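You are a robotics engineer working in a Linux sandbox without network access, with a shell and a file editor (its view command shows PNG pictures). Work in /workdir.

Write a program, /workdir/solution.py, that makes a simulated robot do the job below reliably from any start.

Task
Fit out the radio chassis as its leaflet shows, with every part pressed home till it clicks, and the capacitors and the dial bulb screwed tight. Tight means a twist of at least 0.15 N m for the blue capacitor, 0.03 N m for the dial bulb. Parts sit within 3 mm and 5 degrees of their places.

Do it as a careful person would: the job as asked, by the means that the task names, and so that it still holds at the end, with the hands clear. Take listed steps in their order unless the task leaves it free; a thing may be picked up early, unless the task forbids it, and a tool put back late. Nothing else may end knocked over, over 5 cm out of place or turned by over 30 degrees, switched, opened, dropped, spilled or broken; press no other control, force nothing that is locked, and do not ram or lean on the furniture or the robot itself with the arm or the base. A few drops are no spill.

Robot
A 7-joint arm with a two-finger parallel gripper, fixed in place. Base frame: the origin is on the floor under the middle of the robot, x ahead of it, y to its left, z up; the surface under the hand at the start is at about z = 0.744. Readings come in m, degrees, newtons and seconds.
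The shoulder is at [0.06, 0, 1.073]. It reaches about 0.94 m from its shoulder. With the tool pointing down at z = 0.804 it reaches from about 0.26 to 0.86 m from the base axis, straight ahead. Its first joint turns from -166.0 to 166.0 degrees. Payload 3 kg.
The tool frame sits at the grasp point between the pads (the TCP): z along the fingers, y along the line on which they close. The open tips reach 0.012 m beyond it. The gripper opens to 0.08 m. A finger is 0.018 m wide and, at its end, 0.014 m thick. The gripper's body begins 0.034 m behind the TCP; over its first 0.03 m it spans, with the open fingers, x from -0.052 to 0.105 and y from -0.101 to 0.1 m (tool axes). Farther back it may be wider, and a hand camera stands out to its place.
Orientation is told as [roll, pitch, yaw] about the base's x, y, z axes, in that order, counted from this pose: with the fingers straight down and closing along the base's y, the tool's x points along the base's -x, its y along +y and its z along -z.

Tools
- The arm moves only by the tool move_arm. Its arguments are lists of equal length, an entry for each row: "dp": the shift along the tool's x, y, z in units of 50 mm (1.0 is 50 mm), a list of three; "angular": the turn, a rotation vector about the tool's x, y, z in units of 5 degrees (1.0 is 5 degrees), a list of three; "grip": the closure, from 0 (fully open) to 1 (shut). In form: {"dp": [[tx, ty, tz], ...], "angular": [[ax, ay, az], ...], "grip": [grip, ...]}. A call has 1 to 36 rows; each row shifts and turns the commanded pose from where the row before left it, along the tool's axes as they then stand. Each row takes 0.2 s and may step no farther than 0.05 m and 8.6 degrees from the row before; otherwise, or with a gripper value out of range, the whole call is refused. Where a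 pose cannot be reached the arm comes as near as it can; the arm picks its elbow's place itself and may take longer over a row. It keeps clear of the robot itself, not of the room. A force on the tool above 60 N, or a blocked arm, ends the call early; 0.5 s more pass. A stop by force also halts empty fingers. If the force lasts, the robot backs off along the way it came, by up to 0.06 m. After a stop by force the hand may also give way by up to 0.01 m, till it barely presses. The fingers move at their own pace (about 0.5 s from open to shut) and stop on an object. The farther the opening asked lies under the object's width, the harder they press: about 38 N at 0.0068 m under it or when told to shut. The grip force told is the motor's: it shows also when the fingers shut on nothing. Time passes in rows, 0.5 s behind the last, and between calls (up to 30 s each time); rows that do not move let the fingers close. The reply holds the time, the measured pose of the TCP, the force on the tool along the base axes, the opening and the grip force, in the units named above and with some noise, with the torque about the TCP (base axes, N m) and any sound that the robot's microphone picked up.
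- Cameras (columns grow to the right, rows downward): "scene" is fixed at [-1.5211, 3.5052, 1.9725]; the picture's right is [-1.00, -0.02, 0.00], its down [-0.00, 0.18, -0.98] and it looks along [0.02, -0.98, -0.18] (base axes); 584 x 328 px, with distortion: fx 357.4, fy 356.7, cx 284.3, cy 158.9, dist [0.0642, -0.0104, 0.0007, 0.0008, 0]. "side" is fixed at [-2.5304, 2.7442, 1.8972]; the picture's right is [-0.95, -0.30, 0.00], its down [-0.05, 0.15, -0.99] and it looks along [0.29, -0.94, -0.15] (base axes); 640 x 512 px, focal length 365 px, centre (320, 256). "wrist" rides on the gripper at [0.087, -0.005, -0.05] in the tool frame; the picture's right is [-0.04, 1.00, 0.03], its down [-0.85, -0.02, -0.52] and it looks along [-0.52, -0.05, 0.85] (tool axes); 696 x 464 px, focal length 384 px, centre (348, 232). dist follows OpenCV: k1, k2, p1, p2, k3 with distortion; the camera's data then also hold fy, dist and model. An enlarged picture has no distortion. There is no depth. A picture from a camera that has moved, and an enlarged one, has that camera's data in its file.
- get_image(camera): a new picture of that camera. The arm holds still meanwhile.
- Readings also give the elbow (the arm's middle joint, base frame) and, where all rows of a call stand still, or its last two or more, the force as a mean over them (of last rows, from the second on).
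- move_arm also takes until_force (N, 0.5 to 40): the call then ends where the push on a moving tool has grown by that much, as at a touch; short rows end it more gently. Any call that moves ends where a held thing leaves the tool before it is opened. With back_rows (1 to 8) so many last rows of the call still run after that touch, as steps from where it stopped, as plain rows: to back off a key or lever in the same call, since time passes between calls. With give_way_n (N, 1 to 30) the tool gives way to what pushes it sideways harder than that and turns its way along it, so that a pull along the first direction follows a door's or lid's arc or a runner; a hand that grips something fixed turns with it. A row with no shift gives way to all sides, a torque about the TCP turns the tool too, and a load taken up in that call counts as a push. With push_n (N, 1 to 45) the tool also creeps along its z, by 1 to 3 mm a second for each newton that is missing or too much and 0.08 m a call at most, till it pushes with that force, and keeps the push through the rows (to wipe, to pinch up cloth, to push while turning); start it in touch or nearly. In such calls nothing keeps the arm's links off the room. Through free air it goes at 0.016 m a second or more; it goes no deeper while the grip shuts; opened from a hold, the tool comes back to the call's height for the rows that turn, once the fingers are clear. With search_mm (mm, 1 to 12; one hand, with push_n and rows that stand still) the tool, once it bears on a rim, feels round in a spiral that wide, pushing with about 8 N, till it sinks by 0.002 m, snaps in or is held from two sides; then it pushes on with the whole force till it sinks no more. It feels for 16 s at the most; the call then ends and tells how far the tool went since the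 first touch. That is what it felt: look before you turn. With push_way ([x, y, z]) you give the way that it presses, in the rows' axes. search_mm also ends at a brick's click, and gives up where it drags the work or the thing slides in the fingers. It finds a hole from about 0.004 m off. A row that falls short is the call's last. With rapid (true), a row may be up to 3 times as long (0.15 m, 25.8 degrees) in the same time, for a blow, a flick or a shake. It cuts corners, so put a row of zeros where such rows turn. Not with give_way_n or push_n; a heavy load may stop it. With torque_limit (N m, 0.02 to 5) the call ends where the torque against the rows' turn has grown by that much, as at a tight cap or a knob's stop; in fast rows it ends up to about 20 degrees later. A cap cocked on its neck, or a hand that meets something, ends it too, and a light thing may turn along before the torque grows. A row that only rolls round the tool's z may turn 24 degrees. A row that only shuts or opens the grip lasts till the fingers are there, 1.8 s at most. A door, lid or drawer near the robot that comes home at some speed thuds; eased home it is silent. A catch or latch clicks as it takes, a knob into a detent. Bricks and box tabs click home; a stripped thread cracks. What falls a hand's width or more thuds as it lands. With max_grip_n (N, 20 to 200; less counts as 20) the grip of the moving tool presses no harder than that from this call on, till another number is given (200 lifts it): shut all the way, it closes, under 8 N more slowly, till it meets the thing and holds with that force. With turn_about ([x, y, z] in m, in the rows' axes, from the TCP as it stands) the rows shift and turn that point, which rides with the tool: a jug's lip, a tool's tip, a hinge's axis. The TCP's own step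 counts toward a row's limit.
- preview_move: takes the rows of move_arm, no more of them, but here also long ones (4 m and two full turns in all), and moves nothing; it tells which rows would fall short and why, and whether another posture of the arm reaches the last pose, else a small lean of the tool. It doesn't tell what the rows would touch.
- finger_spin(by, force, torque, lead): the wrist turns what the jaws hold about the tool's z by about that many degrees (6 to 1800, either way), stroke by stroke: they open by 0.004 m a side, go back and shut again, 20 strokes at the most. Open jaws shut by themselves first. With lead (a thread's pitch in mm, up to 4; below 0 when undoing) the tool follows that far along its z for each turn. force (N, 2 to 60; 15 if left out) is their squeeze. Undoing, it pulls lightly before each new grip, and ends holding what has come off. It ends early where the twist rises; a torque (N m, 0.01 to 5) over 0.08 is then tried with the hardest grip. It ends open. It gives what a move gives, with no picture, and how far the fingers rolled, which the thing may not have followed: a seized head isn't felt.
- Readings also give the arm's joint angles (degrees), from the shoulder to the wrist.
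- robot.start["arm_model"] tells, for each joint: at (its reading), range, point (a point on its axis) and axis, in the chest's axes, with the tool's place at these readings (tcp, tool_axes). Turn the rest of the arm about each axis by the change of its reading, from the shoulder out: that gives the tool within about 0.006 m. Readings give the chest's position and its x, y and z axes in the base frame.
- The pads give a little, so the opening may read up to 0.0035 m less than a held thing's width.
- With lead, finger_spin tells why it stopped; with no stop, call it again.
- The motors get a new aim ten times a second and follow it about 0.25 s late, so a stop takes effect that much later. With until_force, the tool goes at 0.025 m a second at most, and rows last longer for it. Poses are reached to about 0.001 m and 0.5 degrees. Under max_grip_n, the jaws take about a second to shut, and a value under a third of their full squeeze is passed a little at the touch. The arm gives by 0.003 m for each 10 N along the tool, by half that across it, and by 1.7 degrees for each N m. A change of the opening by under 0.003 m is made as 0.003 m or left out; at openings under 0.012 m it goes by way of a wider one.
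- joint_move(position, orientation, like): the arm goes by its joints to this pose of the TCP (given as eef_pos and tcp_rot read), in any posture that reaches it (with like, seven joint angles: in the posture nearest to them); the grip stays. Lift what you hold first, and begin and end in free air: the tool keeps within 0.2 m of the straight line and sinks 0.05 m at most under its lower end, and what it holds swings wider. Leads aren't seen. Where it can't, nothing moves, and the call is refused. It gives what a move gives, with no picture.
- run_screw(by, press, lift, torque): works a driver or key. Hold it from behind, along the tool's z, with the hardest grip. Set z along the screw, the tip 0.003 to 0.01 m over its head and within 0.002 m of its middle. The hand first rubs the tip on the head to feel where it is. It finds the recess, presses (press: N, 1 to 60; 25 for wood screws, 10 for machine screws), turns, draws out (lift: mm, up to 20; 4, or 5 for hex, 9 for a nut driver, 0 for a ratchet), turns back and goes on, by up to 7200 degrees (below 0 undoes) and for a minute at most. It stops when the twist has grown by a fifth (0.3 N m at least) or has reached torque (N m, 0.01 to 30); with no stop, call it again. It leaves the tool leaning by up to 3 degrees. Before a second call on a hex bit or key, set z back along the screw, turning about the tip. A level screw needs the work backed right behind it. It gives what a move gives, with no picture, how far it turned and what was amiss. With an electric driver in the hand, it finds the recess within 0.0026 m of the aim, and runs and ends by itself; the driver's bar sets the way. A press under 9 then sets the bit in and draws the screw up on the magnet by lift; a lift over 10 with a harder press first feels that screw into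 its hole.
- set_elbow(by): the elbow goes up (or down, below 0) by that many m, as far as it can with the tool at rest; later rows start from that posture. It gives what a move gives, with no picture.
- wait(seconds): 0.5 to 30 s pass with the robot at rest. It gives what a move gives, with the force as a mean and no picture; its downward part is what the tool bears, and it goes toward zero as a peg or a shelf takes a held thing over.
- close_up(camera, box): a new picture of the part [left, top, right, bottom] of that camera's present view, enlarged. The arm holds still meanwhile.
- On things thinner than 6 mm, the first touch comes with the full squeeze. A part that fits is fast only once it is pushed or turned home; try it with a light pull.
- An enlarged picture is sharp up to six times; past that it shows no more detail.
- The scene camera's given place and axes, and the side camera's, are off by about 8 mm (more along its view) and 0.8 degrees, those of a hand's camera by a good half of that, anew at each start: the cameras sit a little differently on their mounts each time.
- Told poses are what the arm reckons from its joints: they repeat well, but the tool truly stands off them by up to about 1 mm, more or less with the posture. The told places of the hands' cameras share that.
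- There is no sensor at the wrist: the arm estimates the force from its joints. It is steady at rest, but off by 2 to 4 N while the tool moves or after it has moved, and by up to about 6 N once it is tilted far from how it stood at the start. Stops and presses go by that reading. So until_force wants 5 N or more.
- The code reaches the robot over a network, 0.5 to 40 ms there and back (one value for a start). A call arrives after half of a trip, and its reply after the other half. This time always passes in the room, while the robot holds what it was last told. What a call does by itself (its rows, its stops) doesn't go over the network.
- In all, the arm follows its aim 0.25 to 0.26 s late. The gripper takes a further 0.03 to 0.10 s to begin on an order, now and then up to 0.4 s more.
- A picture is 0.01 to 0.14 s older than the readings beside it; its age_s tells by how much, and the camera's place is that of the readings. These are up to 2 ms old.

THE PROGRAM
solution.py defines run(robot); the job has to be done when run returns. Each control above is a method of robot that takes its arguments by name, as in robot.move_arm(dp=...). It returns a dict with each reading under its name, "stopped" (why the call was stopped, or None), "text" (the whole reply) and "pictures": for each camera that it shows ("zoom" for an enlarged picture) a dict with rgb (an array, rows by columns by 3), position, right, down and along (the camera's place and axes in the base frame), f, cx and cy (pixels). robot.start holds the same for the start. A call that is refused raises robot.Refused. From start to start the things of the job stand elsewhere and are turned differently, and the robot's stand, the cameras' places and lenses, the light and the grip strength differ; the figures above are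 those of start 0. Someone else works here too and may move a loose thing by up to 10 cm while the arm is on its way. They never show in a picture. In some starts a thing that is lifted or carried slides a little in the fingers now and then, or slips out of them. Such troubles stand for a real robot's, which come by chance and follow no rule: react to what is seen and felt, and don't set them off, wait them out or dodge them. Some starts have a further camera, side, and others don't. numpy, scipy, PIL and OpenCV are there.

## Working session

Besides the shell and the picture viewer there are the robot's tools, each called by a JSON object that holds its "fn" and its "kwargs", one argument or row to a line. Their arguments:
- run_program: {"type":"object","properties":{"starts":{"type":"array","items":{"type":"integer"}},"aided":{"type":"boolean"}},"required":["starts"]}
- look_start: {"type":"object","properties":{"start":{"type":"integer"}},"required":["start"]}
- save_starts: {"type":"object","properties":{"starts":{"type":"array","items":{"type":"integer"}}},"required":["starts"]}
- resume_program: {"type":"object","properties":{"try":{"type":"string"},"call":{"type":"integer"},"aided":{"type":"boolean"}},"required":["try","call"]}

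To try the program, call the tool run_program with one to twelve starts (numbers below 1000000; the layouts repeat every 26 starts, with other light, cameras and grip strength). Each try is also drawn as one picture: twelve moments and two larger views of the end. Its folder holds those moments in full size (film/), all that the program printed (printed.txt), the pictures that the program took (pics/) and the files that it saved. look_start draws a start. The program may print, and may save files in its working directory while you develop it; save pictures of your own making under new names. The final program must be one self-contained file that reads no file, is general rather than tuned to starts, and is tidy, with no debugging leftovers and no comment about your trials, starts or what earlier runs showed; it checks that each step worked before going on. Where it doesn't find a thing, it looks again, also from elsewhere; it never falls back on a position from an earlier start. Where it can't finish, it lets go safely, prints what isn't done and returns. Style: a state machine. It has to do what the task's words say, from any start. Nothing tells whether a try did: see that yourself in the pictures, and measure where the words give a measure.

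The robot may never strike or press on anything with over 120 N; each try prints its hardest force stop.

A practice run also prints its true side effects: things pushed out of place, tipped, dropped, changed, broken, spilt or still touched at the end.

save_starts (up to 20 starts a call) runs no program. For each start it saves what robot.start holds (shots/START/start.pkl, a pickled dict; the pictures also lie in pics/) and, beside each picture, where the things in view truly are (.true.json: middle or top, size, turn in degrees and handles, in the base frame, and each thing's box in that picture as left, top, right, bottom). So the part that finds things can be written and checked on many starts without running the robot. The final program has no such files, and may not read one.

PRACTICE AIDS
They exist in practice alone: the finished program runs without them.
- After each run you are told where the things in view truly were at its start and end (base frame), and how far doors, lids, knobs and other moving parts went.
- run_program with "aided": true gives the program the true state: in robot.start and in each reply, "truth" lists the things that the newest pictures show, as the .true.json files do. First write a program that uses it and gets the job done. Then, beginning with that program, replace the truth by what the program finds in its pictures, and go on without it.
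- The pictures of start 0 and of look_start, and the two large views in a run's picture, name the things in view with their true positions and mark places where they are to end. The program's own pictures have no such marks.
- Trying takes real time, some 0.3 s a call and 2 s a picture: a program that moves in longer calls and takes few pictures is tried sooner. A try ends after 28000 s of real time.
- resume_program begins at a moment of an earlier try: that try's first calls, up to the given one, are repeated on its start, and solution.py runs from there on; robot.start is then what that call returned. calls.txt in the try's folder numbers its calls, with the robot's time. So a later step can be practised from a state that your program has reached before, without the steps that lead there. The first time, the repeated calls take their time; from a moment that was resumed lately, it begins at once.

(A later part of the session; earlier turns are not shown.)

```bash
cd /workdir && cat src/60_plan.py
```

```text
# ---------------------------------------------------------------- choosing grasps and places

# Heights over the foot (design mm) at which parts are gripped: from the top, then from the side, the best first.
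GRIPS = {"dial bulb": (31, (30.5, 23)), "fuse": (None, (19,)), "aerial rod": (None, (50, 30, 70, 10, 90)),
         "capacitor": (64, (56, 48, 38, 22)), "glass valve": (49, (46, 38, 28, 14)), "coil": (56, (50, 44, 35, 21)),
         "screening can": (61, (54, 46, 34, 16)), **dict.fromkeys(PRINTED_VALVES, (77, (49, 45, 71, 13)))}
FIT, STAND, LAY = range(3)
SLACKS = (7 * MM, 3.5 * MM)


@dataclass
class Move:
    """Where the hand takes or leaves a part, and how wide it is open there."""
    pose: Pose
    opening: float
    cost: float


@dataclass
class Grasp(Move):
    """A way to take a part, after which it can be fitted, stood up, or only laid down elsewhere."""
    use: int
    width: float


def way_out(axes):
    """The steepest direction along the pads."""
    closing = axes[..., 1]
    return unit(UP - closing[..., 2:] * closing)


def shortfall(gap, least, ample):
    return np.where(gap < least * MM, np.inf, 5 * (np.maximum(ample - gap / MM, 0) / (ample - least)) ** 2)


def hand_tests(arm, scene, poses, openings):
    """Functions that give costs for some of the poses, the quickest first: for tight room and for strain."""
    def at(some, out, points):
        return poses[some].shifted(out * way_out(poses.axes[some])).world(points)

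    def rough(some, out=0.0):
        return np.where(scene.clearance(at(some, out, ROUGH_BODY), 4 * MM).min(1) > 3 * MM, 0, np.inf)

    def tips(some):
        points = np.hstack([at(some, out, fingers(openings[some])) for out in (0, 0.02)])
        return (0.3 * shortfall(scene.height(points).min(1), 1, 3)
                + shortfall(scene.to_solids(points, 6 * MM).min(1), 0.7, 6))

    def posture(some):
        joints, strain = arm.model.postures(poses[some])
        return (0.6 * strain + 0.1 * np.linalg.norm(joints - arm.joints, axis=1)
                + shortfall(arm.model.clearance(joints, scene), 12, 40))

    def body(some):
        points = at(some, 0.0, BODY)
        return (0.3 * shortfall(scene.height(points).min(1), 3, 9) + rough(some, 0.03)
                + shortfall(scene.to_solids(points, 12 * MM).min(1), 3, 12)
                + shortfall(np.minimum(scene.to_walls(points[:, ::3]), to_column(points[:, ::3])).min(1), 8, 30))

    return [rough, posture, tips, body]


def choose(cost, tests):
    """Index and total cost of the best option; the cost is infinite if none passes the tests."""
    totals, order = np.full(len(cost) + 1, np.inf), np.argsort(cost)
    for some in np.split(order, range(50, len(order), 200)):
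        running = cost[some]
        for test in tests:
            hopeful = running < totals.min()
            some, running = some[hopeful], running[hopeful]
            if len(some):
                running = running + test(some)
        totals[some] = running
    return np.argmin(totals), totals.min()


def finger_reach(lean):
    """How far a finger's lowest corner passes the grasp point toward the axis of a part."""
    return TIP * np.cos(np.radians(lean)) + HALF_FINGER * np.abs(np.sin(np.radians(lean)))


def span(kind, skew, along):
    """Middle and width of the part between pads that are skewed against its axis and shifted along themselves."""
    points = kind.skin @ turn("z", skew)
    across = points[np.abs(points[:, 0] - along) < HALF_FINGER + 1.5 * MM * bool(skew), 1]
    return (across.max() + across.min()) / 2, np.ptp(across)


def straight_grasps(kind, lies):
    """Rows of use, skew, lean toward the top, twist, shift along and across the pads, width and cost."""
    top, sides = GRIPS[kind.name]
    for lean, twist in product((50, 45, 40, 35, 20, 10, 0, -10, -20, -35, -45), (0, 180)):
        lowest = (np.concatenate([FINGER, ROUGH_BODY]) @ (turn("y", lean) @ TOOL_DOWN @ turn("z", twist))[0]).min()
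        for rank, grip in enumerate(sides):
            along, over_foot = grip * kind.mm - kind.length / 2, grip * kind.mm + lowest
            use, cost = LAY, 7 + abs(lean) / 45 + 50 * abs(along)
            if kind.name == "fuse" and abs(lean) == 20:
                use, cost, along = FIT, 0, -np.sign(lean) * 0.5 * MM
            elif kind.name == "aerial rod" and abs(lean) <= 20 and rank == 0:
                use, cost = FIT, abs(lean) / 15
            elif top and lean >= 35 and over_foot > 3.5 * MM:
                use, cost = STAND, abs(lean - 46) / 10 + 0.3 * (rank + shortfall(over_foot, 3, 12)) + (2 if lies else 6)
            yield use, 0, lean, twist, along, *span(kind, 0, along), cost
    if top and not lies:
        along = top * kind.mm - kind.length / 2
        yield FIT, 0, 90, 0, along, 0, 2 * kind.radius_at(along - 8 * MM), 0


def skewed_grasps(kind):
    """Likewise for grasps that take a lying part aslant or by its ends."""
    for skew, side in product((-75, -60, -45, -30, -15, 15, 30, 45, 60, 75, 90), (-1, 0, 1)):
        along = side * np.abs(heading(skew)) @ [kind.length / 5, 4 * MM, 0]
        middle, width = span(kind, skew, along)
        for lean, twist in product((-35, -20, -10, 0, 10, 20, 35), (0, 180)):
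            cost = (9 if skew == 90 else 9.5 + abs(skew) / 25) + abs(side) + abs(lean) / 30
            yield LAY, skew, lean, twist, along, middle, width, cost


def plan_grasp(arm, scene, part, failed=()):
    """The best grasp for the part that is unlike the failed poses, or None."""
    kind, lies = part.kind, abs(part.axis[2]) < 0.7
    shapes, rolls, bites = list(straight_grasps(kind, lies)), range(0, 360, 10), [(np.inf, 0)]
    if lies:
        shapes, rolls = shapes + list(skewed_grasps(kind)), (0, -7, 7, -14, 14, -22, 22, -32, 32)
        bites = [(bite, 5 * MM / bite) for bite in {max(kind.radius - 3 * MM, 3.2 * MM),
                                                    max(0.35 * kind.radius, 3.2 * MM), 2 * MM}]
        bites += [(7 * MM, 0)] * (kind.name == "aerial rod")
    options = np.array([(*shape, roll, *bite, slack) for shape, roll, bite, slack in product(shapes, rolls, bites, SLACKS)
                        if shape[6] + 2 * slack < FULL_OPENING + 2 * MM])
    use, skew, lean, twist, along, across, width, cost, roll, bite, shallow, slack = options.T
    frames = part.frame() @ turn("z", skew) @ turn("x", roll)
    shifts = np.stack([along, across, np.maximum(finger_reach(lean) - bite, 0)], 1)
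    poses = Pose(part.centre + (frames @ shifts[..., None])[..., 0], frames @ turn("y", lean) @ TOOL_DOWN @ turn("z", twist))
    openings = np.minimum(width + 2 * slack, FULL_OPENING)
    cost = np.where(poses.axes[:, 2, 2] < -0.55, cost + shallow + 7 * np.abs(poses.axes[:, 2, 1]), np.inf)
    for pose in failed:
        unlike = (np.linalg.norm(poses.position - pose.position, axis=1) / 0.012
                  + angle_between(poses.axes[..., 2], pose.axes[:, 2]) / 25)
        cost += 5 * np.exp(-unlike ** 2) * (poses.axes[..., 1] @ pose.axes[:, 1]) ** 8
    best, total = choose(cost, hand_tests(arm, scene, poses, openings))
    plan_grasp.debug = options[min(best, len(options) - 1)]
    return Grasp(poses[best], openings[best], total, int(use[best]), width[best]) if np.isfinite(total) else None


def attitude(arm, held, axis):
    """Axes of the tool that turn the held part's axis that way, with the hand above it or as it is now."""
    toward = arm.pose.axes[2] + [0.001, 0, -0.1] if abs(axis[2]) < 0.7 else np.array([0.0, 1.0, 0.0])
    return replace(held, axis=axis).frame() @ held.frame(toward).T


def plan_seating(arm, scene, held, seated, blindness):
    """The best pose of the hand that has the held part where the seated one is to be, or None."""
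    yaws = [0, 180] if held.kind.name in CLIPPED else range(0, 360, 10)
    yaw, slack = np.array(list(product(yaws, SLACKS))).T
    axes = turn("z", yaw) @ attitude(arm, held, seated.axis)
    poses, openings = Pose(seated.centre - axes @ held.centre, axes), arm.width + 2 * slack
    tests = hand_tests(arm, scene, poses.shifted(UP * 3 * MM * (held.kind.name in CLIPPED)), openings)
    tests.append(lambda some: [3 * blindness(poses[i].shifted(0.02 * UP)) for i in some])
    best, total = choose(1.0 * (slack < 5 * MM), tests)
    return Move(poses[best], openings[best], total) if np.isfinite(total) else None


def free_spots(scene, near):
    """The best places on the table for setting a part down, and their costs."""
    table = scene.table
    spots = Grid(table.frame.origin, turn("z", table.frame.yaw), (-0.5, 0.5), table.low[1] + [0.09, 0.42], 0.03)
    spots = spots.points().reshape(-1, 3)
    cost = (1.5 * shortfall(scene.to_solids(spots + 0.01 * UP, 0.11), 50, 110) + 2 * flat_distance(spots, near)
            + 1.5 * shortfall(table.margins(spots).min(1), 85, 170))
    best = np.argsort(cost + np.where(flat_distance(spots, SHOULDER) > 0.3, 0, np.inf))[:60]
    return spots[best], cost[best]


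def plan_setting_down(arm, scene, held, upright, near):
    """The best pose of the hand that stands or lays the held part on the table, or None.

    A laid part leaves room for the leaning grasp that stands it up, and would roll along the table's edge.
    """
    spots, cost = free_spots(scene, near)
    spot, yaw = np.array(list(product(range(len(spots)), range(0, 360, 15)))).T
    axes = turn("z", yaw) @ attitude(arm, held, UP if upright else heading(0))
    centres = spots[spot] + UP * (held.kind.length / 2 if upright else held.kind.radius)
    poses = Pose(centres - axes @ held.centre, axes)
    openings = np.full(len(poses), min(arm.width + 2 * SLACKS[0], FULL_OPENING))
    cost, tests = cost[spot], hand_tests(arm, scene, poses, openings)
    if not upright:
        lean = 20 if held.kind.name in CLIPPED else 45
        again = Pose(spots[spot] + 0.02 * (UP + heading(yaw)), turn("z", yaw) @ turn("y", lean) @ TOOL_DOWN)
        cost = cost + 2 * (heading(yaw) @ heading(scene.table.frame.yaw)) ** 2
        tests += hand_tests(arm, scene, again, openings)
    best, total = choose(cost, tests)
    return Move(poses[best], openings[best], total) if np.isfinite(total) else None
```

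```bash
cd /workdir && cat src/30_parts.py src/40_scene.py
```

```text
# ---------------------------------------------------------------- the parts
# Every part is round: its profile lists (height over the foot, radius) in design mm, band by band.

def big_valve(colour):
    return [("black", (0, 11), (2, 12.8), (11, 12.8), (12, 14.3), (21.5, 14.3)),
            (colour, (41, 16.5), (52, 16.5), (64, 11.5), (74, 11.5), (78.3, 8), (80, 4)),
            ("brass", (87, 4))]


PROFILES = {
    "dial bulb": [("brass", (0, 3.4), (1.3, 4.8), (13, 4.8)), ("cream", (16, 6.8), (28, 6.8), (31, 5.3), (34, 2))],
    "fuse": [("silver", (0, 5), (9, 5)), ("cream", (29, 5)), ("silver", (38, 5))],
    "aerial rod": [("black", (0, 5), (20, 5)), ("copper", (36, 5)), ("black", (64, 5)),
                   ("copper", (80, 5)), ("black", (100, 5))],
    "red valve": big_valve("red"),
    "gold valve": big_valve("gold"),
    "grey valve": big_valve("grey"),
    "capacitor": [("silver", (0, 6.5), (1.8, 8), (9, 8)), ("blue", (9, 13.9), (68, 13.9)),
                  ("silver", (70.5, 13.6), (72, 12))],
    "glass valve": [("silver", (0, 9), (1.8, 10.4), (12, 10.4)), ("glass", (16, 10.4)),
                    ("anode", (43.5, 10.4)), ("glass", (49.5, 10.4), (53, 8), (56, 3), (60, 1))],
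    "coil": [("brown", (0, 7.2), (2, 8.8), (9, 8.8)), ("copper", (9, 16), (61, 16), (64, 13))],
    "screening can": [("hollow", (0, 14.8)), ("tin", (0, 15.8), (66.3, 15.8)), ("silver", (68.3, 13.6)),
                      ("tin", (68.3, 6.5)), ("hole", (68.3, 0.1))],
}
COLOURS = {  # mean and spread of the tones, counted from the picture's lightness and the hue of the plate
    "black": ((-0.95, 0.15, 0.05), (0.32, 0.22, 0.15)), "grey": ((-0.38, 0.01, -0.05), (0.25, 0.09, 0.07)),
    "silver": ((-0.05, 0.08, 0.01), (0.36, 0.18, 0.16)), "tin": ((0.02, 0.06, 0.0), (0.36, 0.16, 0.13)),
    "glass": ((-0.38, 0.28, 0.19), (0.27, 0.23, 0.2)), "cream": ((0.33, 0.06, 0.06), (0.25, 0.08, 0.08)),
    "brass": ((-0.38, 0.4, 0.56), (0.36, 0.24, 0.23)), "gold": ((-0.32, 0.41, 0.89), (0.32, 0.16, 0.2)),
    "copper": ((-0.55, 0.93, 0.65), (0.4, 0.26, 0.22)), "red": ((-0.52, 1.41, 0.53), (0.28, 0.26, 0.22)),
    "blue": ((-0.56, -0.46, -0.53), (0.3, 0.19, 0.13)), "hole": ((-1.3, 0.18, 0.05), (0.35, 0.2, 0.2)),
    "brown": ((-0.84, 0.56, 0.31), (0.38, 0.25, 0.23)), "anode": ((-0.45, 0.17, 0.1), (0.25, 0.21, 0.18)),
    "hollow": ((-0.9, 0.2, 0.1), (0.35, 0.25, 0.2)), "mirrored wood": ((-0.15, 0.4, 0.38), (0.36, 0.33, 0.36)),
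}


class Kind:
    """The shape of one kind of part in metres, with heights counted from its middle."""
    CELL = 0.5 * MM

    def __init__(self, name, scale):
        self.name, self.mm = name, MM * scale
        corners = [(colour, *corner) for colour, *band in PROFILES[name] for corner in band]
        corners = [(corners[0][0], 0, 0)] + corners + [(*corners[-1][:2], 0)]
        self.colours = np.array([c[0] for c in corners[1:]])
        self.length = corners[-1][1] * self.mm
        self.profile = np.array([c[1:] for c in corners]) * self.mm - [self.length / 2, 0]
        self.radius = self.profile[:, 1].max()
        self.normals = unit(np.diff(self.profile, axis=0))[:, ::-1] * [-1, 1]
        self.spacing = self.length / 40 + self.radius / 10
        self.spread_samples()
        heights, radii = np.ogrid[-0.15:0.15:self.CELL, 0:0.15:self.CELL]
        inside = radii < self.radius_at(heights)
        self.distances = self.CELL * (ndimage.distance_transform_edt(~inside) - ndimage.distance_transform_edt(inside))

    def spread_samples(self):
        """Places along the flanks and around the rims, where edges may show, and all over the skin."""
        run = np.append(0, np.cumsum(np.linalg.norm(np.diff(self.profile, axis=0), axis=1)))
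        at = np.arange(self.spacing / 2, run[-1], self.spacing)
        face = np.searchsorted(run, at) - 1
        places = np.stack([np.interp(at, run, p) for p in self.profile.T], 1)
        self.flank, self.flank_face = (a[self.normals[face, 1] > 0.1] for a in (places, face))
        self.rim_corner, self.rim_angle = self.go_round(self.profile)
        place, angle = self.go_round(places)
        self.skin, self.skin_normals = revolve(places[place], angle), revolve(self.normals[face[place]], angle)
        bands, self.skin_band = np.unique(self.colours[face[place]], return_inverse=True)
        self.skin_tones = np.array([COLOURS[band] for band in bands])[self.skin_band]
        self.skin_mirrors = bands[self.skin_band] == "tin"

    def go_round(self, places):
        """Indices of the places and angles, evenly spaced around the circles through the places."""
        counts = (2 * np.pi * places[:, 1] / self.spacing).astype(int)
        angles = [2 * np.pi * (np.arange(n) + 0.5) / max(n, 1) for n in counts]
        return np.repeat(np.arange(len(counts)), counts), np.concatenate(angles)

    def radius_at(self, heights):
        return np.interp(heights, *self.profile.T, left=0, right=0)


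@dataclass(eq=False)
class Part:
    """A part at a pose; its axis points from the foot to the top."""
    kind: Kind
    centre: np.ndarray
    axis: np.ndarray
    score: float = 0.0

    def at(self, heights):
        return self.centre + np.multiply.outer(heights, self.axis)

    @property
    def extent(self):
        return np.abs(self.axis) * self.kind.length / 2 + self.kind.radius * np.sqrt(1.0001 - self.axis ** 2)

    def distance(self, points):
        offsets = points - self.centre
        heights = offsets @ self.axis
        radii = np.sqrt(np.maximum((offsets ** 2).sum(-1) - heights ** 2, 0))
        return ndimage.map_coordinates(self.kind.distances, np.array([heights + 0.15, radii]) / Kind.CELL,
                                       order=0, mode="nearest")

    def skin(self):
        return self.centre + self.kind.skin @ self.frame().T

    def frame(self, toward=UP):
        """Columns: the axis, a direction across, and the direction off the axis nearest to toward."""
        across = unit(np.cross(toward + [1e-6, 2e-6, 0], self.axis))
        return np.column_stack([self.axis, across, np.cross(self.axis, across)])

    def outline(self, eye):
        """Points and tangents of the edges that show from the eye."""
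        kind, frame = self.kind, self.frame(eye - self.centre)
        local_eye = (eye - self.centre) @ frame

        def facing_limit(face, place):
            normal = kind.normals[face]
            return ((normal * place).sum(1) - normal[:, 0] * local_eye[0]) / (normal[:, 1] * local_eye[2] + 1e-9)

        limit = facing_limit(kind.flank_face, kind.flank)
        grazed = np.abs(limit) < 1
        corner = kind.rim_corner
        lower, upper = (np.cos(kind.rim_angle) > facing_limit(f, kind.profile[corner]) for f in (corner - 1, corner))
        shows = (lower ^ upper) | (lower & (kind.colours[corner - 1] != kind.colours[corner]))
        points = [revolve(kind.profile[corner[shows]], kind.rim_angle[shows])]
        tangents = [np.cross([1, 0, 0], points[0])]
        for angle in (np.arccos(limit[grazed]), -np.arccos(limit[grazed])):
            points.append(revolve(kind.flank[grazed], angle))
            tangents.append(revolve(kind.normals[kind.flank_face[grazed], ::-1] * [1, -1], angle))
        points, tangents = np.concatenate(points), unit(np.concatenate(tangents))
        ray = points + np.geomspace(0.002, 0.05, 8)[:, None, None] * unit(local_eye - points)
        free = (np.hypot(ray[..., 1], ray[..., 2]) > kind.radius_at(ray[..., 0]) - 0.2 * MM).all(0)
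        return self.centre + points[free] @ frame.T, tangents[free] @ frame.T


def revolve(places, angles):
    """Points at (height, radius) places, turned about the first axis away from the third."""
    height, radius = np.moveaxis(places, -1, 0)
    return np.stack(np.broadcast_arrays(height, radius * np.sin(angles), radius * np.cos(angles)), -1)


def edges_near(view, part, reach, moves, hidden):
    """Edges across the part's outline in one view.

    For each visible outline point: offsets (m) and strengths of the edges, how far the point goes across the
    outline under each of the small moves (shift and turn), its weight on each of the outline's four sides,
    and the size of a pixel there.
    """
    points, tangents = part.outline(view.eye)
    keep = view.sees(points) & ~hidden(points, view.eye)
    points, tangents = points[keep], tangents[keep]
    pixels = view.project(points)
    size = ((points - view.eye) @ view.axes[:, 2] / view.f)[:, None]
    along = (view.project(points + 1e-5 * tangents) - pixels) * size / 1e-5
    across = unit(along)[:, ::-1] * [1, -1]
    shifted = points + 1e-5 * (moves[:, None, :3] + np.cross(moves[:, None, 3:], points - part.centre))
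    slopes = ((view.project(shifted) - pixels) * across * size).sum(2).T / 1e-5

    offsets = np.linspace(-reach, reach, 25)
    span = np.maximum(0.9, reach / 12 / size)
    line = pixels[:, None] + offsets[:, None] * (across / size)[:, None]
    tone = np.array([[view.tone(line + (span * (a * across + 1.5 * b * unit(along)))[:, None])
                      for b in (-1, 0, 1)] for a in (-1, 1)])
    step = np.linalg.norm((tone[1] - tone[0]).mean(0), axis=2)
    skew = np.linalg.norm((tone[:, 2] - tone[:, 0]).mean(0), axis=2) / 1.5
    before, here, after = step[:, :-2], step[:, 1:-1], step[:, 2:]
    contrast = np.maximum(here - skew[:, 1:-1], 0) * ((here > before) & (here >= after))
    fraction = np.clip((before - after) / np.minimum(2 * (before - 2 * here + after), -1e-9), -0.5, 0.5)
    strength = contrast ** 2 / (contrast ** 2 + 0.07 ** 2) * view.shows(line[:, 1:-1])
    height, aside, _ = ((points - part.centre) @ part.frame(view.eye - part.centre)).T
    side = np.where(np.abs(tangents @ part.axis) < 0.8, height > 0, 2 + (aside > 0))
    weights = np.eye(4)[side] * np.linalg.norm(along, axis=1, keepdims=True)
    return offsets[1:-1] + fraction * reach / 12, strength, slopes, weights, size[:, 0]


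def nothing_hidden(points, eye):
    return np.zeros(len(points), bool)


def fit_part(views, part, moves, reaches, hidden=nothing_hidden):
    """The part, shifted and turned by about the given moves, so that its outline lies on the views' edges."""
    x, fitted = np.zeros(len(moves)), part
    for reach in reaches:
        offsets, strength, slopes, sides, size = map(
            np.concatenate, zip(*(edges_near(v, fitted, reach, moves, hidden) for v in views)))
        offsets += (slopes @ x)[:, None]
        weight, finest = sides.sum(1), np.hypot(0.7 * size, 0.25 * MM)
        for width in np.geomspace(reach / 1.5, reach / 12, 12):
            blur = np.maximum(width, finest)
            match = strength * np.exp(-0.5 * ((offsets - (slopes @ x)[:, None]) / blur[:, None]) ** 2)
            total = (match ** 2).sum(1) + 1e-12
            weighted = slopes.T * (weight * total / (total + 0.2) / np.hypot(blur / 2, 2 * finest) ** 2)
            x = np.linalg.solve(weighted @ slopes + np.eye(len(x)), weighted @ ((match ** 2 * offsets).sum(1) / total))
        shift, twist = np.split(x @ moves, 2)
        overall = match.max(1) @ weight / (weight.sum() + 5)
        score = 1 / np.mean((sides.sum(0) + 4) / (match.max(1) @ sides + 4 * overall + 1e-9))
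        fitted = Part(part.kind, part.centre + shift, spin(twist) @ part.axis, score)
    return fitted


def colour_match(views, part, white, hidden=nothing_hidden):
    """From 0 to 1: how well the views show the colours of the part's bands on its skin."""
    kind, points = part.kind, part.skin()
    normals = kind.skin_normals @ part.frame().T
    matches = areas = np.zeros(kind.skin_band.max() + 1)
    for view in views:
        to_eye = unit(view.eye - points)
        facing = (to_eye * normals).sum(1)
        seen = np.flatnonzero(facing > 0.2)
        seen = seen[view.sees(points[seen]) & ~hidden(points[seen], view.eye)]
        tones = kind.skin_tones[seen]
        tones[(kind.skin_mirrors & (2 * facing * normals[:, 2] < to_eye[:, 2]))[seen]] = COLOURS["mirrored wood"]
        off = view.tone(view.project(points[seen])) - [view.lightness, *white[1:]] - tones[:, 0]
        off[:, 0] = 1.25 * (off[:, 0] - 0.6 * off[:, 0].sum() / (len(off) + 1))
        match = 1 / (1 + (((off / tones[:, 1]) ** 2).sum(1) / 7) ** 2)
        matches = matches + np.bincount(kind.skin_band[seen], (facing[seen] - 0.2) * match, len(areas))
        areas = areas + np.bincount(kind.skin_band[seen], facing[seen] - 0.2, len(areas))
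    return float(np.exp(np.average(np.log(matches / (areas + 1e-9) + 0.03), weights=np.sqrt(areas) + 1e-9)))


def fit_held(view, tool, part, hidden):
    """The part as it now lies between the pads; it has slid or swung only if that explains the view clearly better."""
    view = copy(view)
    view.clear = np.full_like(view.clear, 255)
    moves = np.kron(np.eye(2), tool.axes.T)
    moves[4, :3] = np.cross(tool.axes[:, 1], part.centre - tool.position)
    aside, better = (0.003, 1.5) if angle_between(tool.axes[:, 2], -UP) > 30 else (0.0007, 1.13)
    firm = moves * np.array([0.0004, 0.0003, 0.0007, 0.003, 0.005, 0.003])[:, None]
    loose = moves * np.array([aside, 0.0003, 0.004, 0.003, 0.08, 0.003])[:, None]
    stayed = fit_part([view], part, firm, (0.002, 0.001), hidden)
    starts = [replace(part, centre=part.centre - sunk * MM * UP + swung * moves[4, :3],
                      axis=spin(swung * moves[4, 3:]) @ part.axis)
              for sunk, swung in ((0, 0), (4, 0), (-4, 0), (8, 0), (12, 0), (0, 0.12), (0, -0.12))]
    slid = max((fit_part([view], start, loose, (0.004, 0.002, 0.001), hidden) for start in starts), key=lambda p: p.score)
    return slid if slid.score > max(better * stayed.score, 0.35) else stayed
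# ---------------------------------------------------------------- what is in the way

FAR = 0.06
CHASSIS_BOXES = [((-160, 160), (-100, 100), PLATE_TOP),  # the plate
                 ((-148, -62), (38, 90), 85),  # the tuning capacitor
                 ((-159, -139), (55, 73), 103), ((-71, -51), (55, 73), 103),  # the clips of the rod
                 ((-138, -127.8), (-8, 8), 63.5), ((-108.2, -98), (-8, 8), 63.5),  # the clips of the fuse
                 ((83, 152), (46, 82), 101), ((95, 140), (33, 95), 90)]  # the transformer


class Block:
    """A box that stands on the table, perhaps with rounded corners or a sloping front."""

    def __init__(self, frame, x_range, y_range, height, rounding=0.0, slope=None):
        self.frame, self.rounding, self.slope = frame, rounding, slope
        self.middle = np.array([np.mean(x_range), np.mean(y_range), 0])
        self.half = np.array([np.ptp(x_range) / 2, np.ptp(y_range) / 2, height])
        self.centre = frame.world(self.middle + UP * height / 2)
        self.extent = np.abs(turn("z", frame.yaw)) @ (self.half * [1, 1, 0.5]) * MM * frame.scale

    def distance(self, points):
        local = self.frame.design(points) - self.middle
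        beyond = np.abs(local) - self.half
        aside = corner_distance(*(beyond[:, :2] + self.rounding).T) - self.rounding
        distance = corner_distance(aside, beyond[:, 2])
        if self.slope:
            distance = np.maximum(distance, (local + [0, self.half[1], 0]) @ turn("x", self.slope)[:, 2])
        return distance * MM * self.frame.scale


def chassis_blocks(chassis):
    sockets = [((x - r, x + r), (y - r, y + r), 57, r)
               for name, r in SOCKET_RADIUS.items() for x, y in SOCKETS[name]]
    return [Block(chassis, *box) for box in CHASSIS_BOXES + sockets]


def card_block(card):
    x, y = CARD_WIDTH / 2 + 4, CARD_DEPTH / 2 + 3
    return Block(card, (-x, x), (-y, y), CARD_HEIGHT + 5, slope=CARD_SLOPE)


@dataclass
class Scene:
    """The table, the walls taken to stand along its sides and back, and the solids on it."""
    table: Table
    solids: list

    def without(self, *things):
        return Scene(self.table, [s for s in self.solids if s not in things])

    def to_solids(self, points, far=FAR):
        flat = points.reshape(-1, 3)
        distance = np.full(len(flat), far)
        x, y, z = np.ascontiguousarray(flat.T)
        low, high = np.array([(c.min(initial=9), c.max(initial=-9)) for c in (x, y, z)]).T
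        for solid in self.solids:
            first, last = solid.centre - solid.extent - far, solid.centre + solid.extent + far
            if (first < high).all() and (last > low).all():
                near = np.flatnonzero((z < last[2]) & (x > first[0]) & (x < last[0]) & (y > first[1]) & (y < last[1]))
                distance[near] = np.minimum(distance[near], solid.distance(flat[near]))
        return distance.reshape(points.shape[:-1])

    def to_walls(self, points):
        return self.table.margins(points)[..., [0, 2, 3]].min(-1)

    def height(self, points):
        return points[..., 2] - self.table.frame.origin[2]

    def clearance(self, points, far=FAR):
        return np.minimum.reduce([self.to_solids(points, far), self.to_walls(points), self.height(points)])

    def hidden(self, points, eye):
        ray = points + np.linspace(0.004, 0.14, 18)[:, None, None] * unit(eye - points)
        return (self.to_solids(ray, MM) < 0.5 * MM).any(0)
```

```bash
cd /workdir && cat src/42_search.py src/20_chassis.py src/25_room.py
```

```text
# ---------------------------------------------------------------- finding loose things

HOLDER_HALF, HOLDER_TOP, HOLE_FLOOR, CRADLE_AXIS = (60, 135), 16, 8, 29.3
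CLIPPED = ("fuse", "aerial rod")


class Layers:
    """Several views laid over each other on planes above the table; what lies in a plane comes out sharp."""
    STEP, RISE = 2 * MM, 5 * MM

    def __init__(self, views, origin, yaw, x_range, y_range):
        self.views, self.grid = views, Grid(origin, turn("z", yaw), x_range, y_range, self.STEP)

    def patches(self, height):
        """For each view: the cells that it shows well, their tones, and where and how steeply it sees them."""
        for view in self.views:
            above = view.eye[2] - self.grid.corner[2]
            cells, grid = self.grid.window(view.eye + view.axes[:, 2] * above / 2, max(0.75 * above, 0.22))
            if min(grid.shape) > 8:
                yield cells, *view.rectify(grid, height), view.steepness(grid)

    def edges(self, height):
        total, weights = np.zeros(self.grid.shape, np.complex64), np.full(self.grid.shape, 0.02, np.float32)
        for cells, tone, valid, steepness in self.patches(height):
            total[cells] += steepness ** 5 * edge_field(tone, valid, 0.06, 0.6)
            weights[cells] += steepness ** 5 * valid
        return total / weights

    def agreement(self, height):
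        """How well the fine detail of the views agrees."""
        total = np.zeros(self.grid.shape + (3,), np.float32)
        squares, weights, weight_squares = np.zeros((3,) + self.grid.shape, np.float32)
        for cells, tone, valid, steepness in self.patches(height):
            detail = cv2.GaussianBlur(tone, (0, 0), 0.6) - cv2.GaussianBlur(tone, (7, 7), 1.6)
            energy = cv2.transform(detail * detail, np.ones((1, 3)))
            weight = cv2.erode(valid.astype(np.uint8), np.ones((7, 7))) * steepness ** 3
            gain = weight / np.sqrt(cv2.blur(energy, (5, 5)) + 0.02 ** 2)
            total[cells] += detail * cv2.merge([gain] * 3)
            squares[cells] += energy * gain ** 2
            weights[cells] += weight
            weight_squares[cells] += weight ** 2
        shared = cv2.transform(total * total, np.ones((1, 3))) - squares
        return cv2.GaussianBlur(shared / (weights ** 2 - weight_squares + 0.3), (0, 0), 1.5)


def find_holders(layers, scale):
    size = MM * scale
    outline = box_outline(*np.array(HOLDER_HALF) * size / layers.STEP, 1)
    score, angle = match_outline(layers.edges(HOLDER_TOP * size), *outline, range(180), 0.7)
    yaw, (x, y) = azimuth(layers.grid.axes[:, 0]), HOLDER_HALF
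    return [Block(Placement(layers.grid.point(*cell), yaw + angle[cell], scale), (-x, x), (-y, y), HOLDER_TOP)
            for cell in peaks(score, 0.27, 45, 2)]


class Clutter:
    """Whatever else rises from the table, as one solid."""
    LEVELS = np.arange(0, 0.046, 0.004)

    def __init__(self, layers, scene):
        self.grid, points = layers.grid, layers.grid.points()
        best = np.argmax([layers.agreement(level) + (0.08 if level == 0 else -level) for level in self.LEVELS], 0)
        heights = self.LEVELS[cv2.medianBlur(best.astype(np.uint8), 5)]
        known = scene.to_solids(points + 0.01 * UP, 0.02) < 0.012
        raised = (heights > 0.006) & ~known & (scene.table.margins(points).min(-1) > 0.04)
        disc = cv2.getStructuringElement(cv2.MORPH_ELLIPSE, (7, 7))
        patches = ndimage.label(ndimage.binary_opening(ndimage.binary_fill_holes(raised), disc))[0]
        raised = ndimage.binary_erosion((patches > 0) & (np.bincount(patches.ravel())[patches] > 90))
        raised[0, 0] = True
        aside, nearest = ndimage.distance_transform_edt(~raised, return_indices=True)
        self.aside = self.grid.step * np.float32(aside - ndimage.distance_transform_edt(raised))
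        self.tops = np.float32(ndimage.maximum_filter(heights * raised, 5)[tuple(nearest)] + 2 * MM)
        low, high = points.min((0, 1)), points.max((0, 1)) + UP * self.tops.max()
        self.centre, self.extent = (high + low) / 2, (high - low) / 2

    def distance(self, points):
        cells = tuple(np.clip(np.round(c).astype(int), 0, n - 1) for c, n in zip(self.grid.cell(points), self.grid.shape))
        return corner_distance(self.aside[cells], points[:, 2] - self.grid.corner[2] - self.tops[cells])


def resting_ways(kind):
    """For each way to rest: the top that bears the part, the heights of its middle and of its clearest outline,
    and that outline's radius if the part stands."""
    ways = [(top, floor * kind.mm + kind.radius, floor * kind.mm + kind.radius, None)
            for top, floor in ((0, 0), (HOLDER_TOP, HOLDER_TOP), (PLATE_TOP, PLATE_TOP + 4))]
    if kind.name in CLIPPED:
        return ways + [(HOLDER_TOP, CRADLE_AXIS * kind.mm, CRADLE_AXIS * kind.mm, None)]
    shoulder, radius = kind.profile[kind.profile[:, 1] > 0.95 * kind.radius][-1]
    for top, floor in ((0, 0), (HOLDER_TOP, HOLE_FLOOR), (HOLDER_TOP, HOLDER_TOP)):
        middle = floor * kind.mm + kind.length / 2
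        ways.append((top, middle, middle + shoulder, radius))
    return ways


def propose_parts(layers, kinds, scene):
    """Parts at all poses at which their outline from above shows in the layers."""
    points = layers.grid.points()
    tops = np.select([scene.table.margins(points).min(-1) < 0]
                     + [scene.to_solids(points + UP * height * MM, MM) < 0 for height in (70, 30, 8, 0.1)],
                     [-1, -1, PLATE_TOP, HOLDER_TOP, -1])
    ways = [(round(level / layers.RISE), kind, top, middle, radius)
            for kind in kinds for top, middle, level, radius in resting_ways(kind)]
    for level in {way[0] for way in ways}:
        edges = layers.edges(level * layers.RISE)
        for _, kind, top, middle, radius in (way for way in ways if way[0] == level):
            if radius:
                corners, angles = radius * np.exp(2j * np.pi * np.arange(24) / 24), [0]
            else:
                half = kind.profile[1:-1] @ [1, 1j]
                corners, angles = np.append(half, half[::-1].conj()), range(0, 360, 8)
            score, angle = match_outline(edges, *polygon_outline(corners / layers.STEP, 0.7), angles, 0.6)
            for cell in peaks(score * (tops == top), 0.25, 3, 30):
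                axis = UP if radius else layers.grid.axes @ heading(angle[cell])
                for end in (1, -1):
                    yield Part(kind, points[cell] + middle * UP, end * axis, score[cell])


def best_views(views, part, count):
    """The steepest views that show the whole part."""
    order = np.argsort(-unit(np.reshape([v.eye for v in views], (-1, 3)) - part.centre)[:, 2])
    points = part.at(np.array([-0.5, 0, 0.5]) * part.kind.length)
    return list(islice((views[i] for i in order if views[i].sees(points).all()), count))


def verify(views, part, white, scene, reaches=(0.005, 0.002)):
    """The part fitted to the views, with a score for both its outline and its colours."""
    views = best_views(views, part, 5)
    if len(views) < 2:
        return replace(part, score=0.0)
    spread = [0.004, 0.004, 0.0002, 0.01, 0.01, 0] if abs(part.axis[2]) > 0.95 else [0.004, 0.004, 0.002, 0.05, 0.05, 0.15]
    fitted = fit_part(views, part, np.diag(spread), reaches, scene.hidden)
    return replace(fitted, score=fitted.score * colour_match(views, fitted, white, scene.hidden))


def overlap(a, b):
    return np.linalg.norm(a.centre - b.centre) < 0.1 and min(a.distance(b.skin()).min(), b.distance(a.skin()).min(), a.distance(b.centre[None])[0]) < -3 * MM


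def rate_parts(layers, kinds, counts, white, scene, expected=()):
    """Parts of the counted kinds that the layers' views may show, the likeliest first."""
    candidates = {name: [] for name in counts}
    for part in propose_parts(layers, [kinds[name] for name in candidates], scene):
        part.score *= colour_match(best_views(layers.views, part, 3)[::2], part, white)
        candidates[part.kind.name].append(part)
    likely = [part for name, parts in candidates.items()
              for part in sorted(parts, key=lambda p: -p.score)[:6 + 6 * counts[name]] if part.score > 0.08]
    likely += [replace(part, axis=end * part.axis) for part in expected for end in (1, -1)]
    fitted = [verify(layers.views, part, white, scene) for part in likely if scene.to_solids(part.centre) > 2 * MM]
    return sorted((part for part in fitted if part.score > 0.2), key=lambda p: -p.score * p.kind.radius ** 0.2)


def select_parts(rated, counts, taken=()):
    """The first of the rated parts that leave each other room, at most so many of each kind."""
    found = []
    for part in rated:
        spare = sum(other.kind is part.kind for other in found) < counts[part.kind.name]
        if spare and not any(overlap(part, other) for other in found + list(taken)):
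            found.append(part)
    return found
# ---------------------------------------------------------------- the chassis
# Sizes are those of the design in mm; the real set is larger or smaller by a measured scale.

PLATE_HALF = (160, 100)
PLATE_TOP = 45
SOCKET_RADIUS = {"valve": 17.5, "capacitor": 13, "glass": 14, "coil": 15, "bulb": 9}
SOCKETS = {"valve": [(5, 0), (45.8, 64), (-12.2, 64)],
           "capacitor": [(68, 0), (130, 0)],
           "glass": [(-128, -64), (0, -64), (128, -64)],
           "coil": [(-64, -64), (64, -64)],
           "bulb": [(-55, 0)]}
RIMS = np.array([(x, y, PLATE_TOP + 8, SOCKET_RADIUS[name] - 1)
                 for name, places in SOCKETS.items() for x, y in places], float)
MARKS = np.array([(x + side * (r + 6), y, PLATE_TOP + 0.4, 1.9) for x, y, _, r in RIMS for side in (-1, 1)]
                 + [(x - 16, y - 21, PLATE_TOP + 0.4, 4.2) for x, y in SOCKETS["valve"]], float)


@dataclass
class Placement:
    """Where something stands on the table: the middle of its foot, its turn and its scale."""
    origin: np.ndarray
    yaw: float
    scale: float

    def world(self, design):
        return self.origin + MM * self.scale * np.asarray(design, float) @ turn("z", self.yaw).T

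    def design(self, points):
        return (points - self.origin) @ turn("z", self.yaw) / (MM * self.scale)

    def moved(self, by):
        return Placement(self.origin + by[:3], self.yaw + np.degrees(by[3]), self.scale + by[4])


def plan_outline():
    """The chassis from above: the sockets' rings and the plate's edge, in design mm."""
    around = np.exp(2j * np.pi * np.arange(32) / 32)
    rings = [(x + 1j * y + k * r * around, around) for x, y, _, r in RIMS for k in (0.8, 1.05)]
    return [np.concatenate(a) for a in zip(*rings, box_outline(*PLATE_HALF, 6))]


def spot_chassis(view, table_z, scales):
    """The best place for the chassis in one view, and its score."""
    grid = Grid(UP * (table_z + 0.045), np.eye(3), (0.0, 1.0), (-0.9, 0.9), 2.5 * MM)
    edges = edge_field(*view.rectify(grid), 0.05, 0.6)
    points, normals = plan_outline()
    found = []
    for scale in scales:
        score, angle = match_outline(edges, points * scale * MM / grid.step, normals, range(0, 360, 3), 0.7)
        row, col, value = peak(score)
        origin = grid.point(row, col) - 0.045 * UP
        found.append((Placement(origin, float(angle[round(row), round(col)]), scale), value))
    return max(found, key=lambda f: f[1])


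def sight_marks(view, chassis, marks, reach, least):
    """Design points and pixels of those round marks that the view shows clearly."""
    seen = []
    for mark in marks[view.sees(chassis.world(marks[:, :3]))]:
        pixel, score = locate_round(view, chassis.world(mark[:3]), mark[3] * MM * chassis.scale, reach)
        if score > least:
            seen.append(np.append(mark[:3], pixel))
    return np.array(seen).reshape(-1, 5)


def fit_chassis(views, chassis, marks, reach, spread, mount_error=None):
    """Fits the chassis (x, y, z, yaw and scale, held to their spread) to its marks in the views.

    With a mount error given, that is fitted too. Returns both and the number of agreeing marks.
    """
    fine = marks is MARKS
    sights = [sight_marks(v, chassis, marks, reach, 0.4 if fine else 0.2) for v in views]
    spread = np.append(spread, [] if mount_error is None else [0.005] * 3 + [0.01] * 3)
    noise = 0.3 * MM if fine else 1.2 * MM
    per_pixel = [(chassis.world(s[:, :3]) - v.eye) @ v.axes[:, 2:] / v.f / noise for v, s in zip(views, sights)]

    def misses(x):
        moved, found = chassis.moved(x[:5] * spread[:5]), []
        for view, seen, weight in zip(views, sights, per_pixel):
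            if mount_error is not None:
                view.correct(mount_error + x[5:] * spread[5:])
            found.append((view.project(moved.world(seen[:, :3])) - seen[:, 3:]) * weight)
        return np.concatenate(found)

    x = robust_fit(misses, np.zeros(len(spread)), np.geomspace(12, 1.2, 12))
    agreeing = int((np.linalg.norm(misses(x), axis=1) < 2.5).sum())
    x = x * spread
    return chassis.moved(x[:5]), None if mount_error is None else mount_error + x[5:], agreeing
# ---------------------------------------------------------------- the table and the leaflets

CARD_WIDTH, CARD_DEPTH, CARD_HEIGHT, CARD_SLOPE = 420, 193, 265, 60
PRINTED_VALVES = {"red valve": (1.3, 0.35), "gold valve": (0.45, 0.55), "grey valve": (0.0, 0.0)}


@dataclass
class Table:
    """The table's top: x runs along its front edge, y toward the back, counted from the robot."""
    frame: Placement
    low: np.ndarray
    high: np.ndarray

    def margins(self, points):
        """How far the points lie inside the left, front, right and back edges."""
        local = self.frame.design(points)[..., :2] * MM
        return np.concatenate([local - self.low, self.high - local], -1)


def typical_tone(views, points):
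    return np.median(np.concatenate([v.tone(v.project(points))[v.sees(points)] for v in views]), 0)


def plate_tone(views, chassis):
    return typical_tone(views, chassis.world(list(product(range(-150, 151, 10), (-92, -32, 28), [PLATE_TOP]))))


class WoodMap:
    """How much each spot at the table's height has the colour of its wood (1) rather than a grey (0)."""
    STEP = 0.005

    def __init__(self, views, chassis):
        grey = plate_tone(views, chassis)[1:]
        before = chassis.origin + 0.19 * heading(azimuth(-chassis.origin) + np.arange(-60.0, 60))
        wood = typical_tone(views, before)[1:] - grey
        self.origin = UP * chassis.origin[2]
        self.grid = Grid(self.origin, np.eye(3), (-0.5, 1.5), (-1.5, 1.5), self.STEP)
        total = weights = 0
        for view in views:
            tone, valid = view.rectify(self.grid)
            weight = valid * view.steepness(self.grid) ** 3
            total = total + weight * np.clip((tone[..., 1:] - grey) @ wood / (wood @ wood), 0.1, 0.9)
            weights = weights + weight
        self.share = total / np.where(weights > 0, weights, np.nan)

    def turned(self, yaw, x_range, y_range):
        grid = Grid(self.origin, turn("z", yaw), x_range, y_range, self.STEP)
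        return grid, ndimage.map_coordinates(self.share, self.grid.cell(grid.points()), order=1, cval=np.nan)


def rise(values, axis):
    """From -1 to 1: how clearly the values step up along the axis."""
    return np.nan_to_num(np.tanh((np.roll(values, -2, axis) - np.roll(values, 2, axis)) / 0.5))


def find_table(wood, bearing):
    """The table from its straight edges; a side that does not show is taken to be far away."""
    def front_edge(yaw):
        share = wood.turned(yaw, (-1, 1), (0.1, 0.45))[1]
        return rise(share, 0)[2:-2].sum(1).max()

    yaw = max(bearing - 90 + np.arange(-45, 45, 0.5), key=front_edge)
    share = wood.turned(yaw, (-1, 1), (0, 1.3))[1]
    ys, xs = np.linspace(0, 1.3, share.shape[0]), np.linspace(-1, 1, share.shape[1])
    across = ndimage.uniform_filter1d(rise(share, 0).sum(1), 3)
    front = ys[np.argmax(across * (ys > 0.1) * (ys < 0.45))]
    back = ys[np.argmin(across * (ys > front + 0.7) * (ys < 1.28))]
    along = ndimage.uniform_filter1d(rise(share, 1)[(ys > front) & (ys < back)].mean(0), 3) * (np.abs(xs) < 0.98)
    left = xs[np.argmax(along)] if along.max() > 0.5 else -1.5
    right = xs[np.argmin(along)] if along.min() < -0.25 else 1.5
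    return Table(Placement(wood.origin, yaw, 1), np.array([left, front]), np.array([right, back]))


def best_run(values):
    """Start and end of the stretch with the greatest sum."""
    sums = np.append(0, np.cumsum(values))
    end = np.argmax(sums - np.minimum.accumulate(sums))
    return np.argmin(sums[:end + 1]), end


def find_cards(wood, table):
    """The standing leaflets, from the long straight edges where their feet meet the wood."""
    found = []
    for yaw in table.frame.yaw + np.arange(-30.0, 31):
        grid, share = wood.turned(yaw, (-1.1, 1.1), (0.3, 1.3))
        to_back = table.margins(grid.points())[..., 3]
        foot = -ndimage.uniform_filter1d(rise(share, 0), 2, 0) * (to_back > 0.1) * (to_back < 0.42)
        score = ndimage.uniform_filter1d(foot, int(CARD_WIDTH * MM / grid.step), 1)
        for row, col in np.argwhere((score == ndimage.maximum_filter(score, 61)) & (score > 0.35)):
            first = max(col - 54, 0)
            start, end = best_run(np.nan_to_num(0.5 - share[row + 1:row + 3, first:col + 55]).sum(0))
            scale = np.clip((end - start - 2) * grid.step / MM / CARD_WIDTH, 0.92, 1.1)
            card = Placement(grid.point(row - 1, first + (start + end - 1) / 2), yaw, scale)
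            found.append((score[row, col], replace(card, origin=card.world([0, CARD_DEPTH / 2, 0]))))
    cards = []
    for _, card in sorted(found, key=lambda f: -f[0]):
        if all(flat_distance(card.origin, other.origin) > 0.4 for other in cards):
            cards.append(card)
    return cards


def read_plan(view, card):
    """The names of the valves that the leaflet's plan shows in the three large sockets, or None."""
    face = turn("z", card.yaw) @ turn("x", CARD_SLOPE)
    grid = Grid(card.world([0, -CARD_DEPTH / 2, 0]), face, (-0.24, 0.24), (-0.01, 0.33), 0.8 * MM * card.scale)
    tone, valid = view.rectify(grid)
    edges, (points, normals) = edge_field(tone, valid, 0.03, 0.6), plan_outline()
    row, col, score, size = max(((*peak(match_outline(edges, points * size, normals, (-1, 0, 1), 0.7)[0]), size)
                                 for size in np.arange(0.42, 0.54, 0.0125)), key=lambda found: found[2])
    if score < 0.45:
        return None

    def hue(places):
        cells = col + 1j * row + size * places
        return np.median(sample(tone, np.stack([cells.real, cells.imag], 1)), 0)[1:]

    plate = hue(np.arange(-150, 150, 5) - 35j)
    hues = [hue(x + 1j * y + 10 * np.exp(0.2j * np.arange(32))) - plate for x, y in SOCKETS["valve"]]
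    return min(permutations(PRINTED_VALVES),
               key=lambda names: np.square(np.array([PRINTED_VALVES[name] for name in names]) - hues).sum())
```

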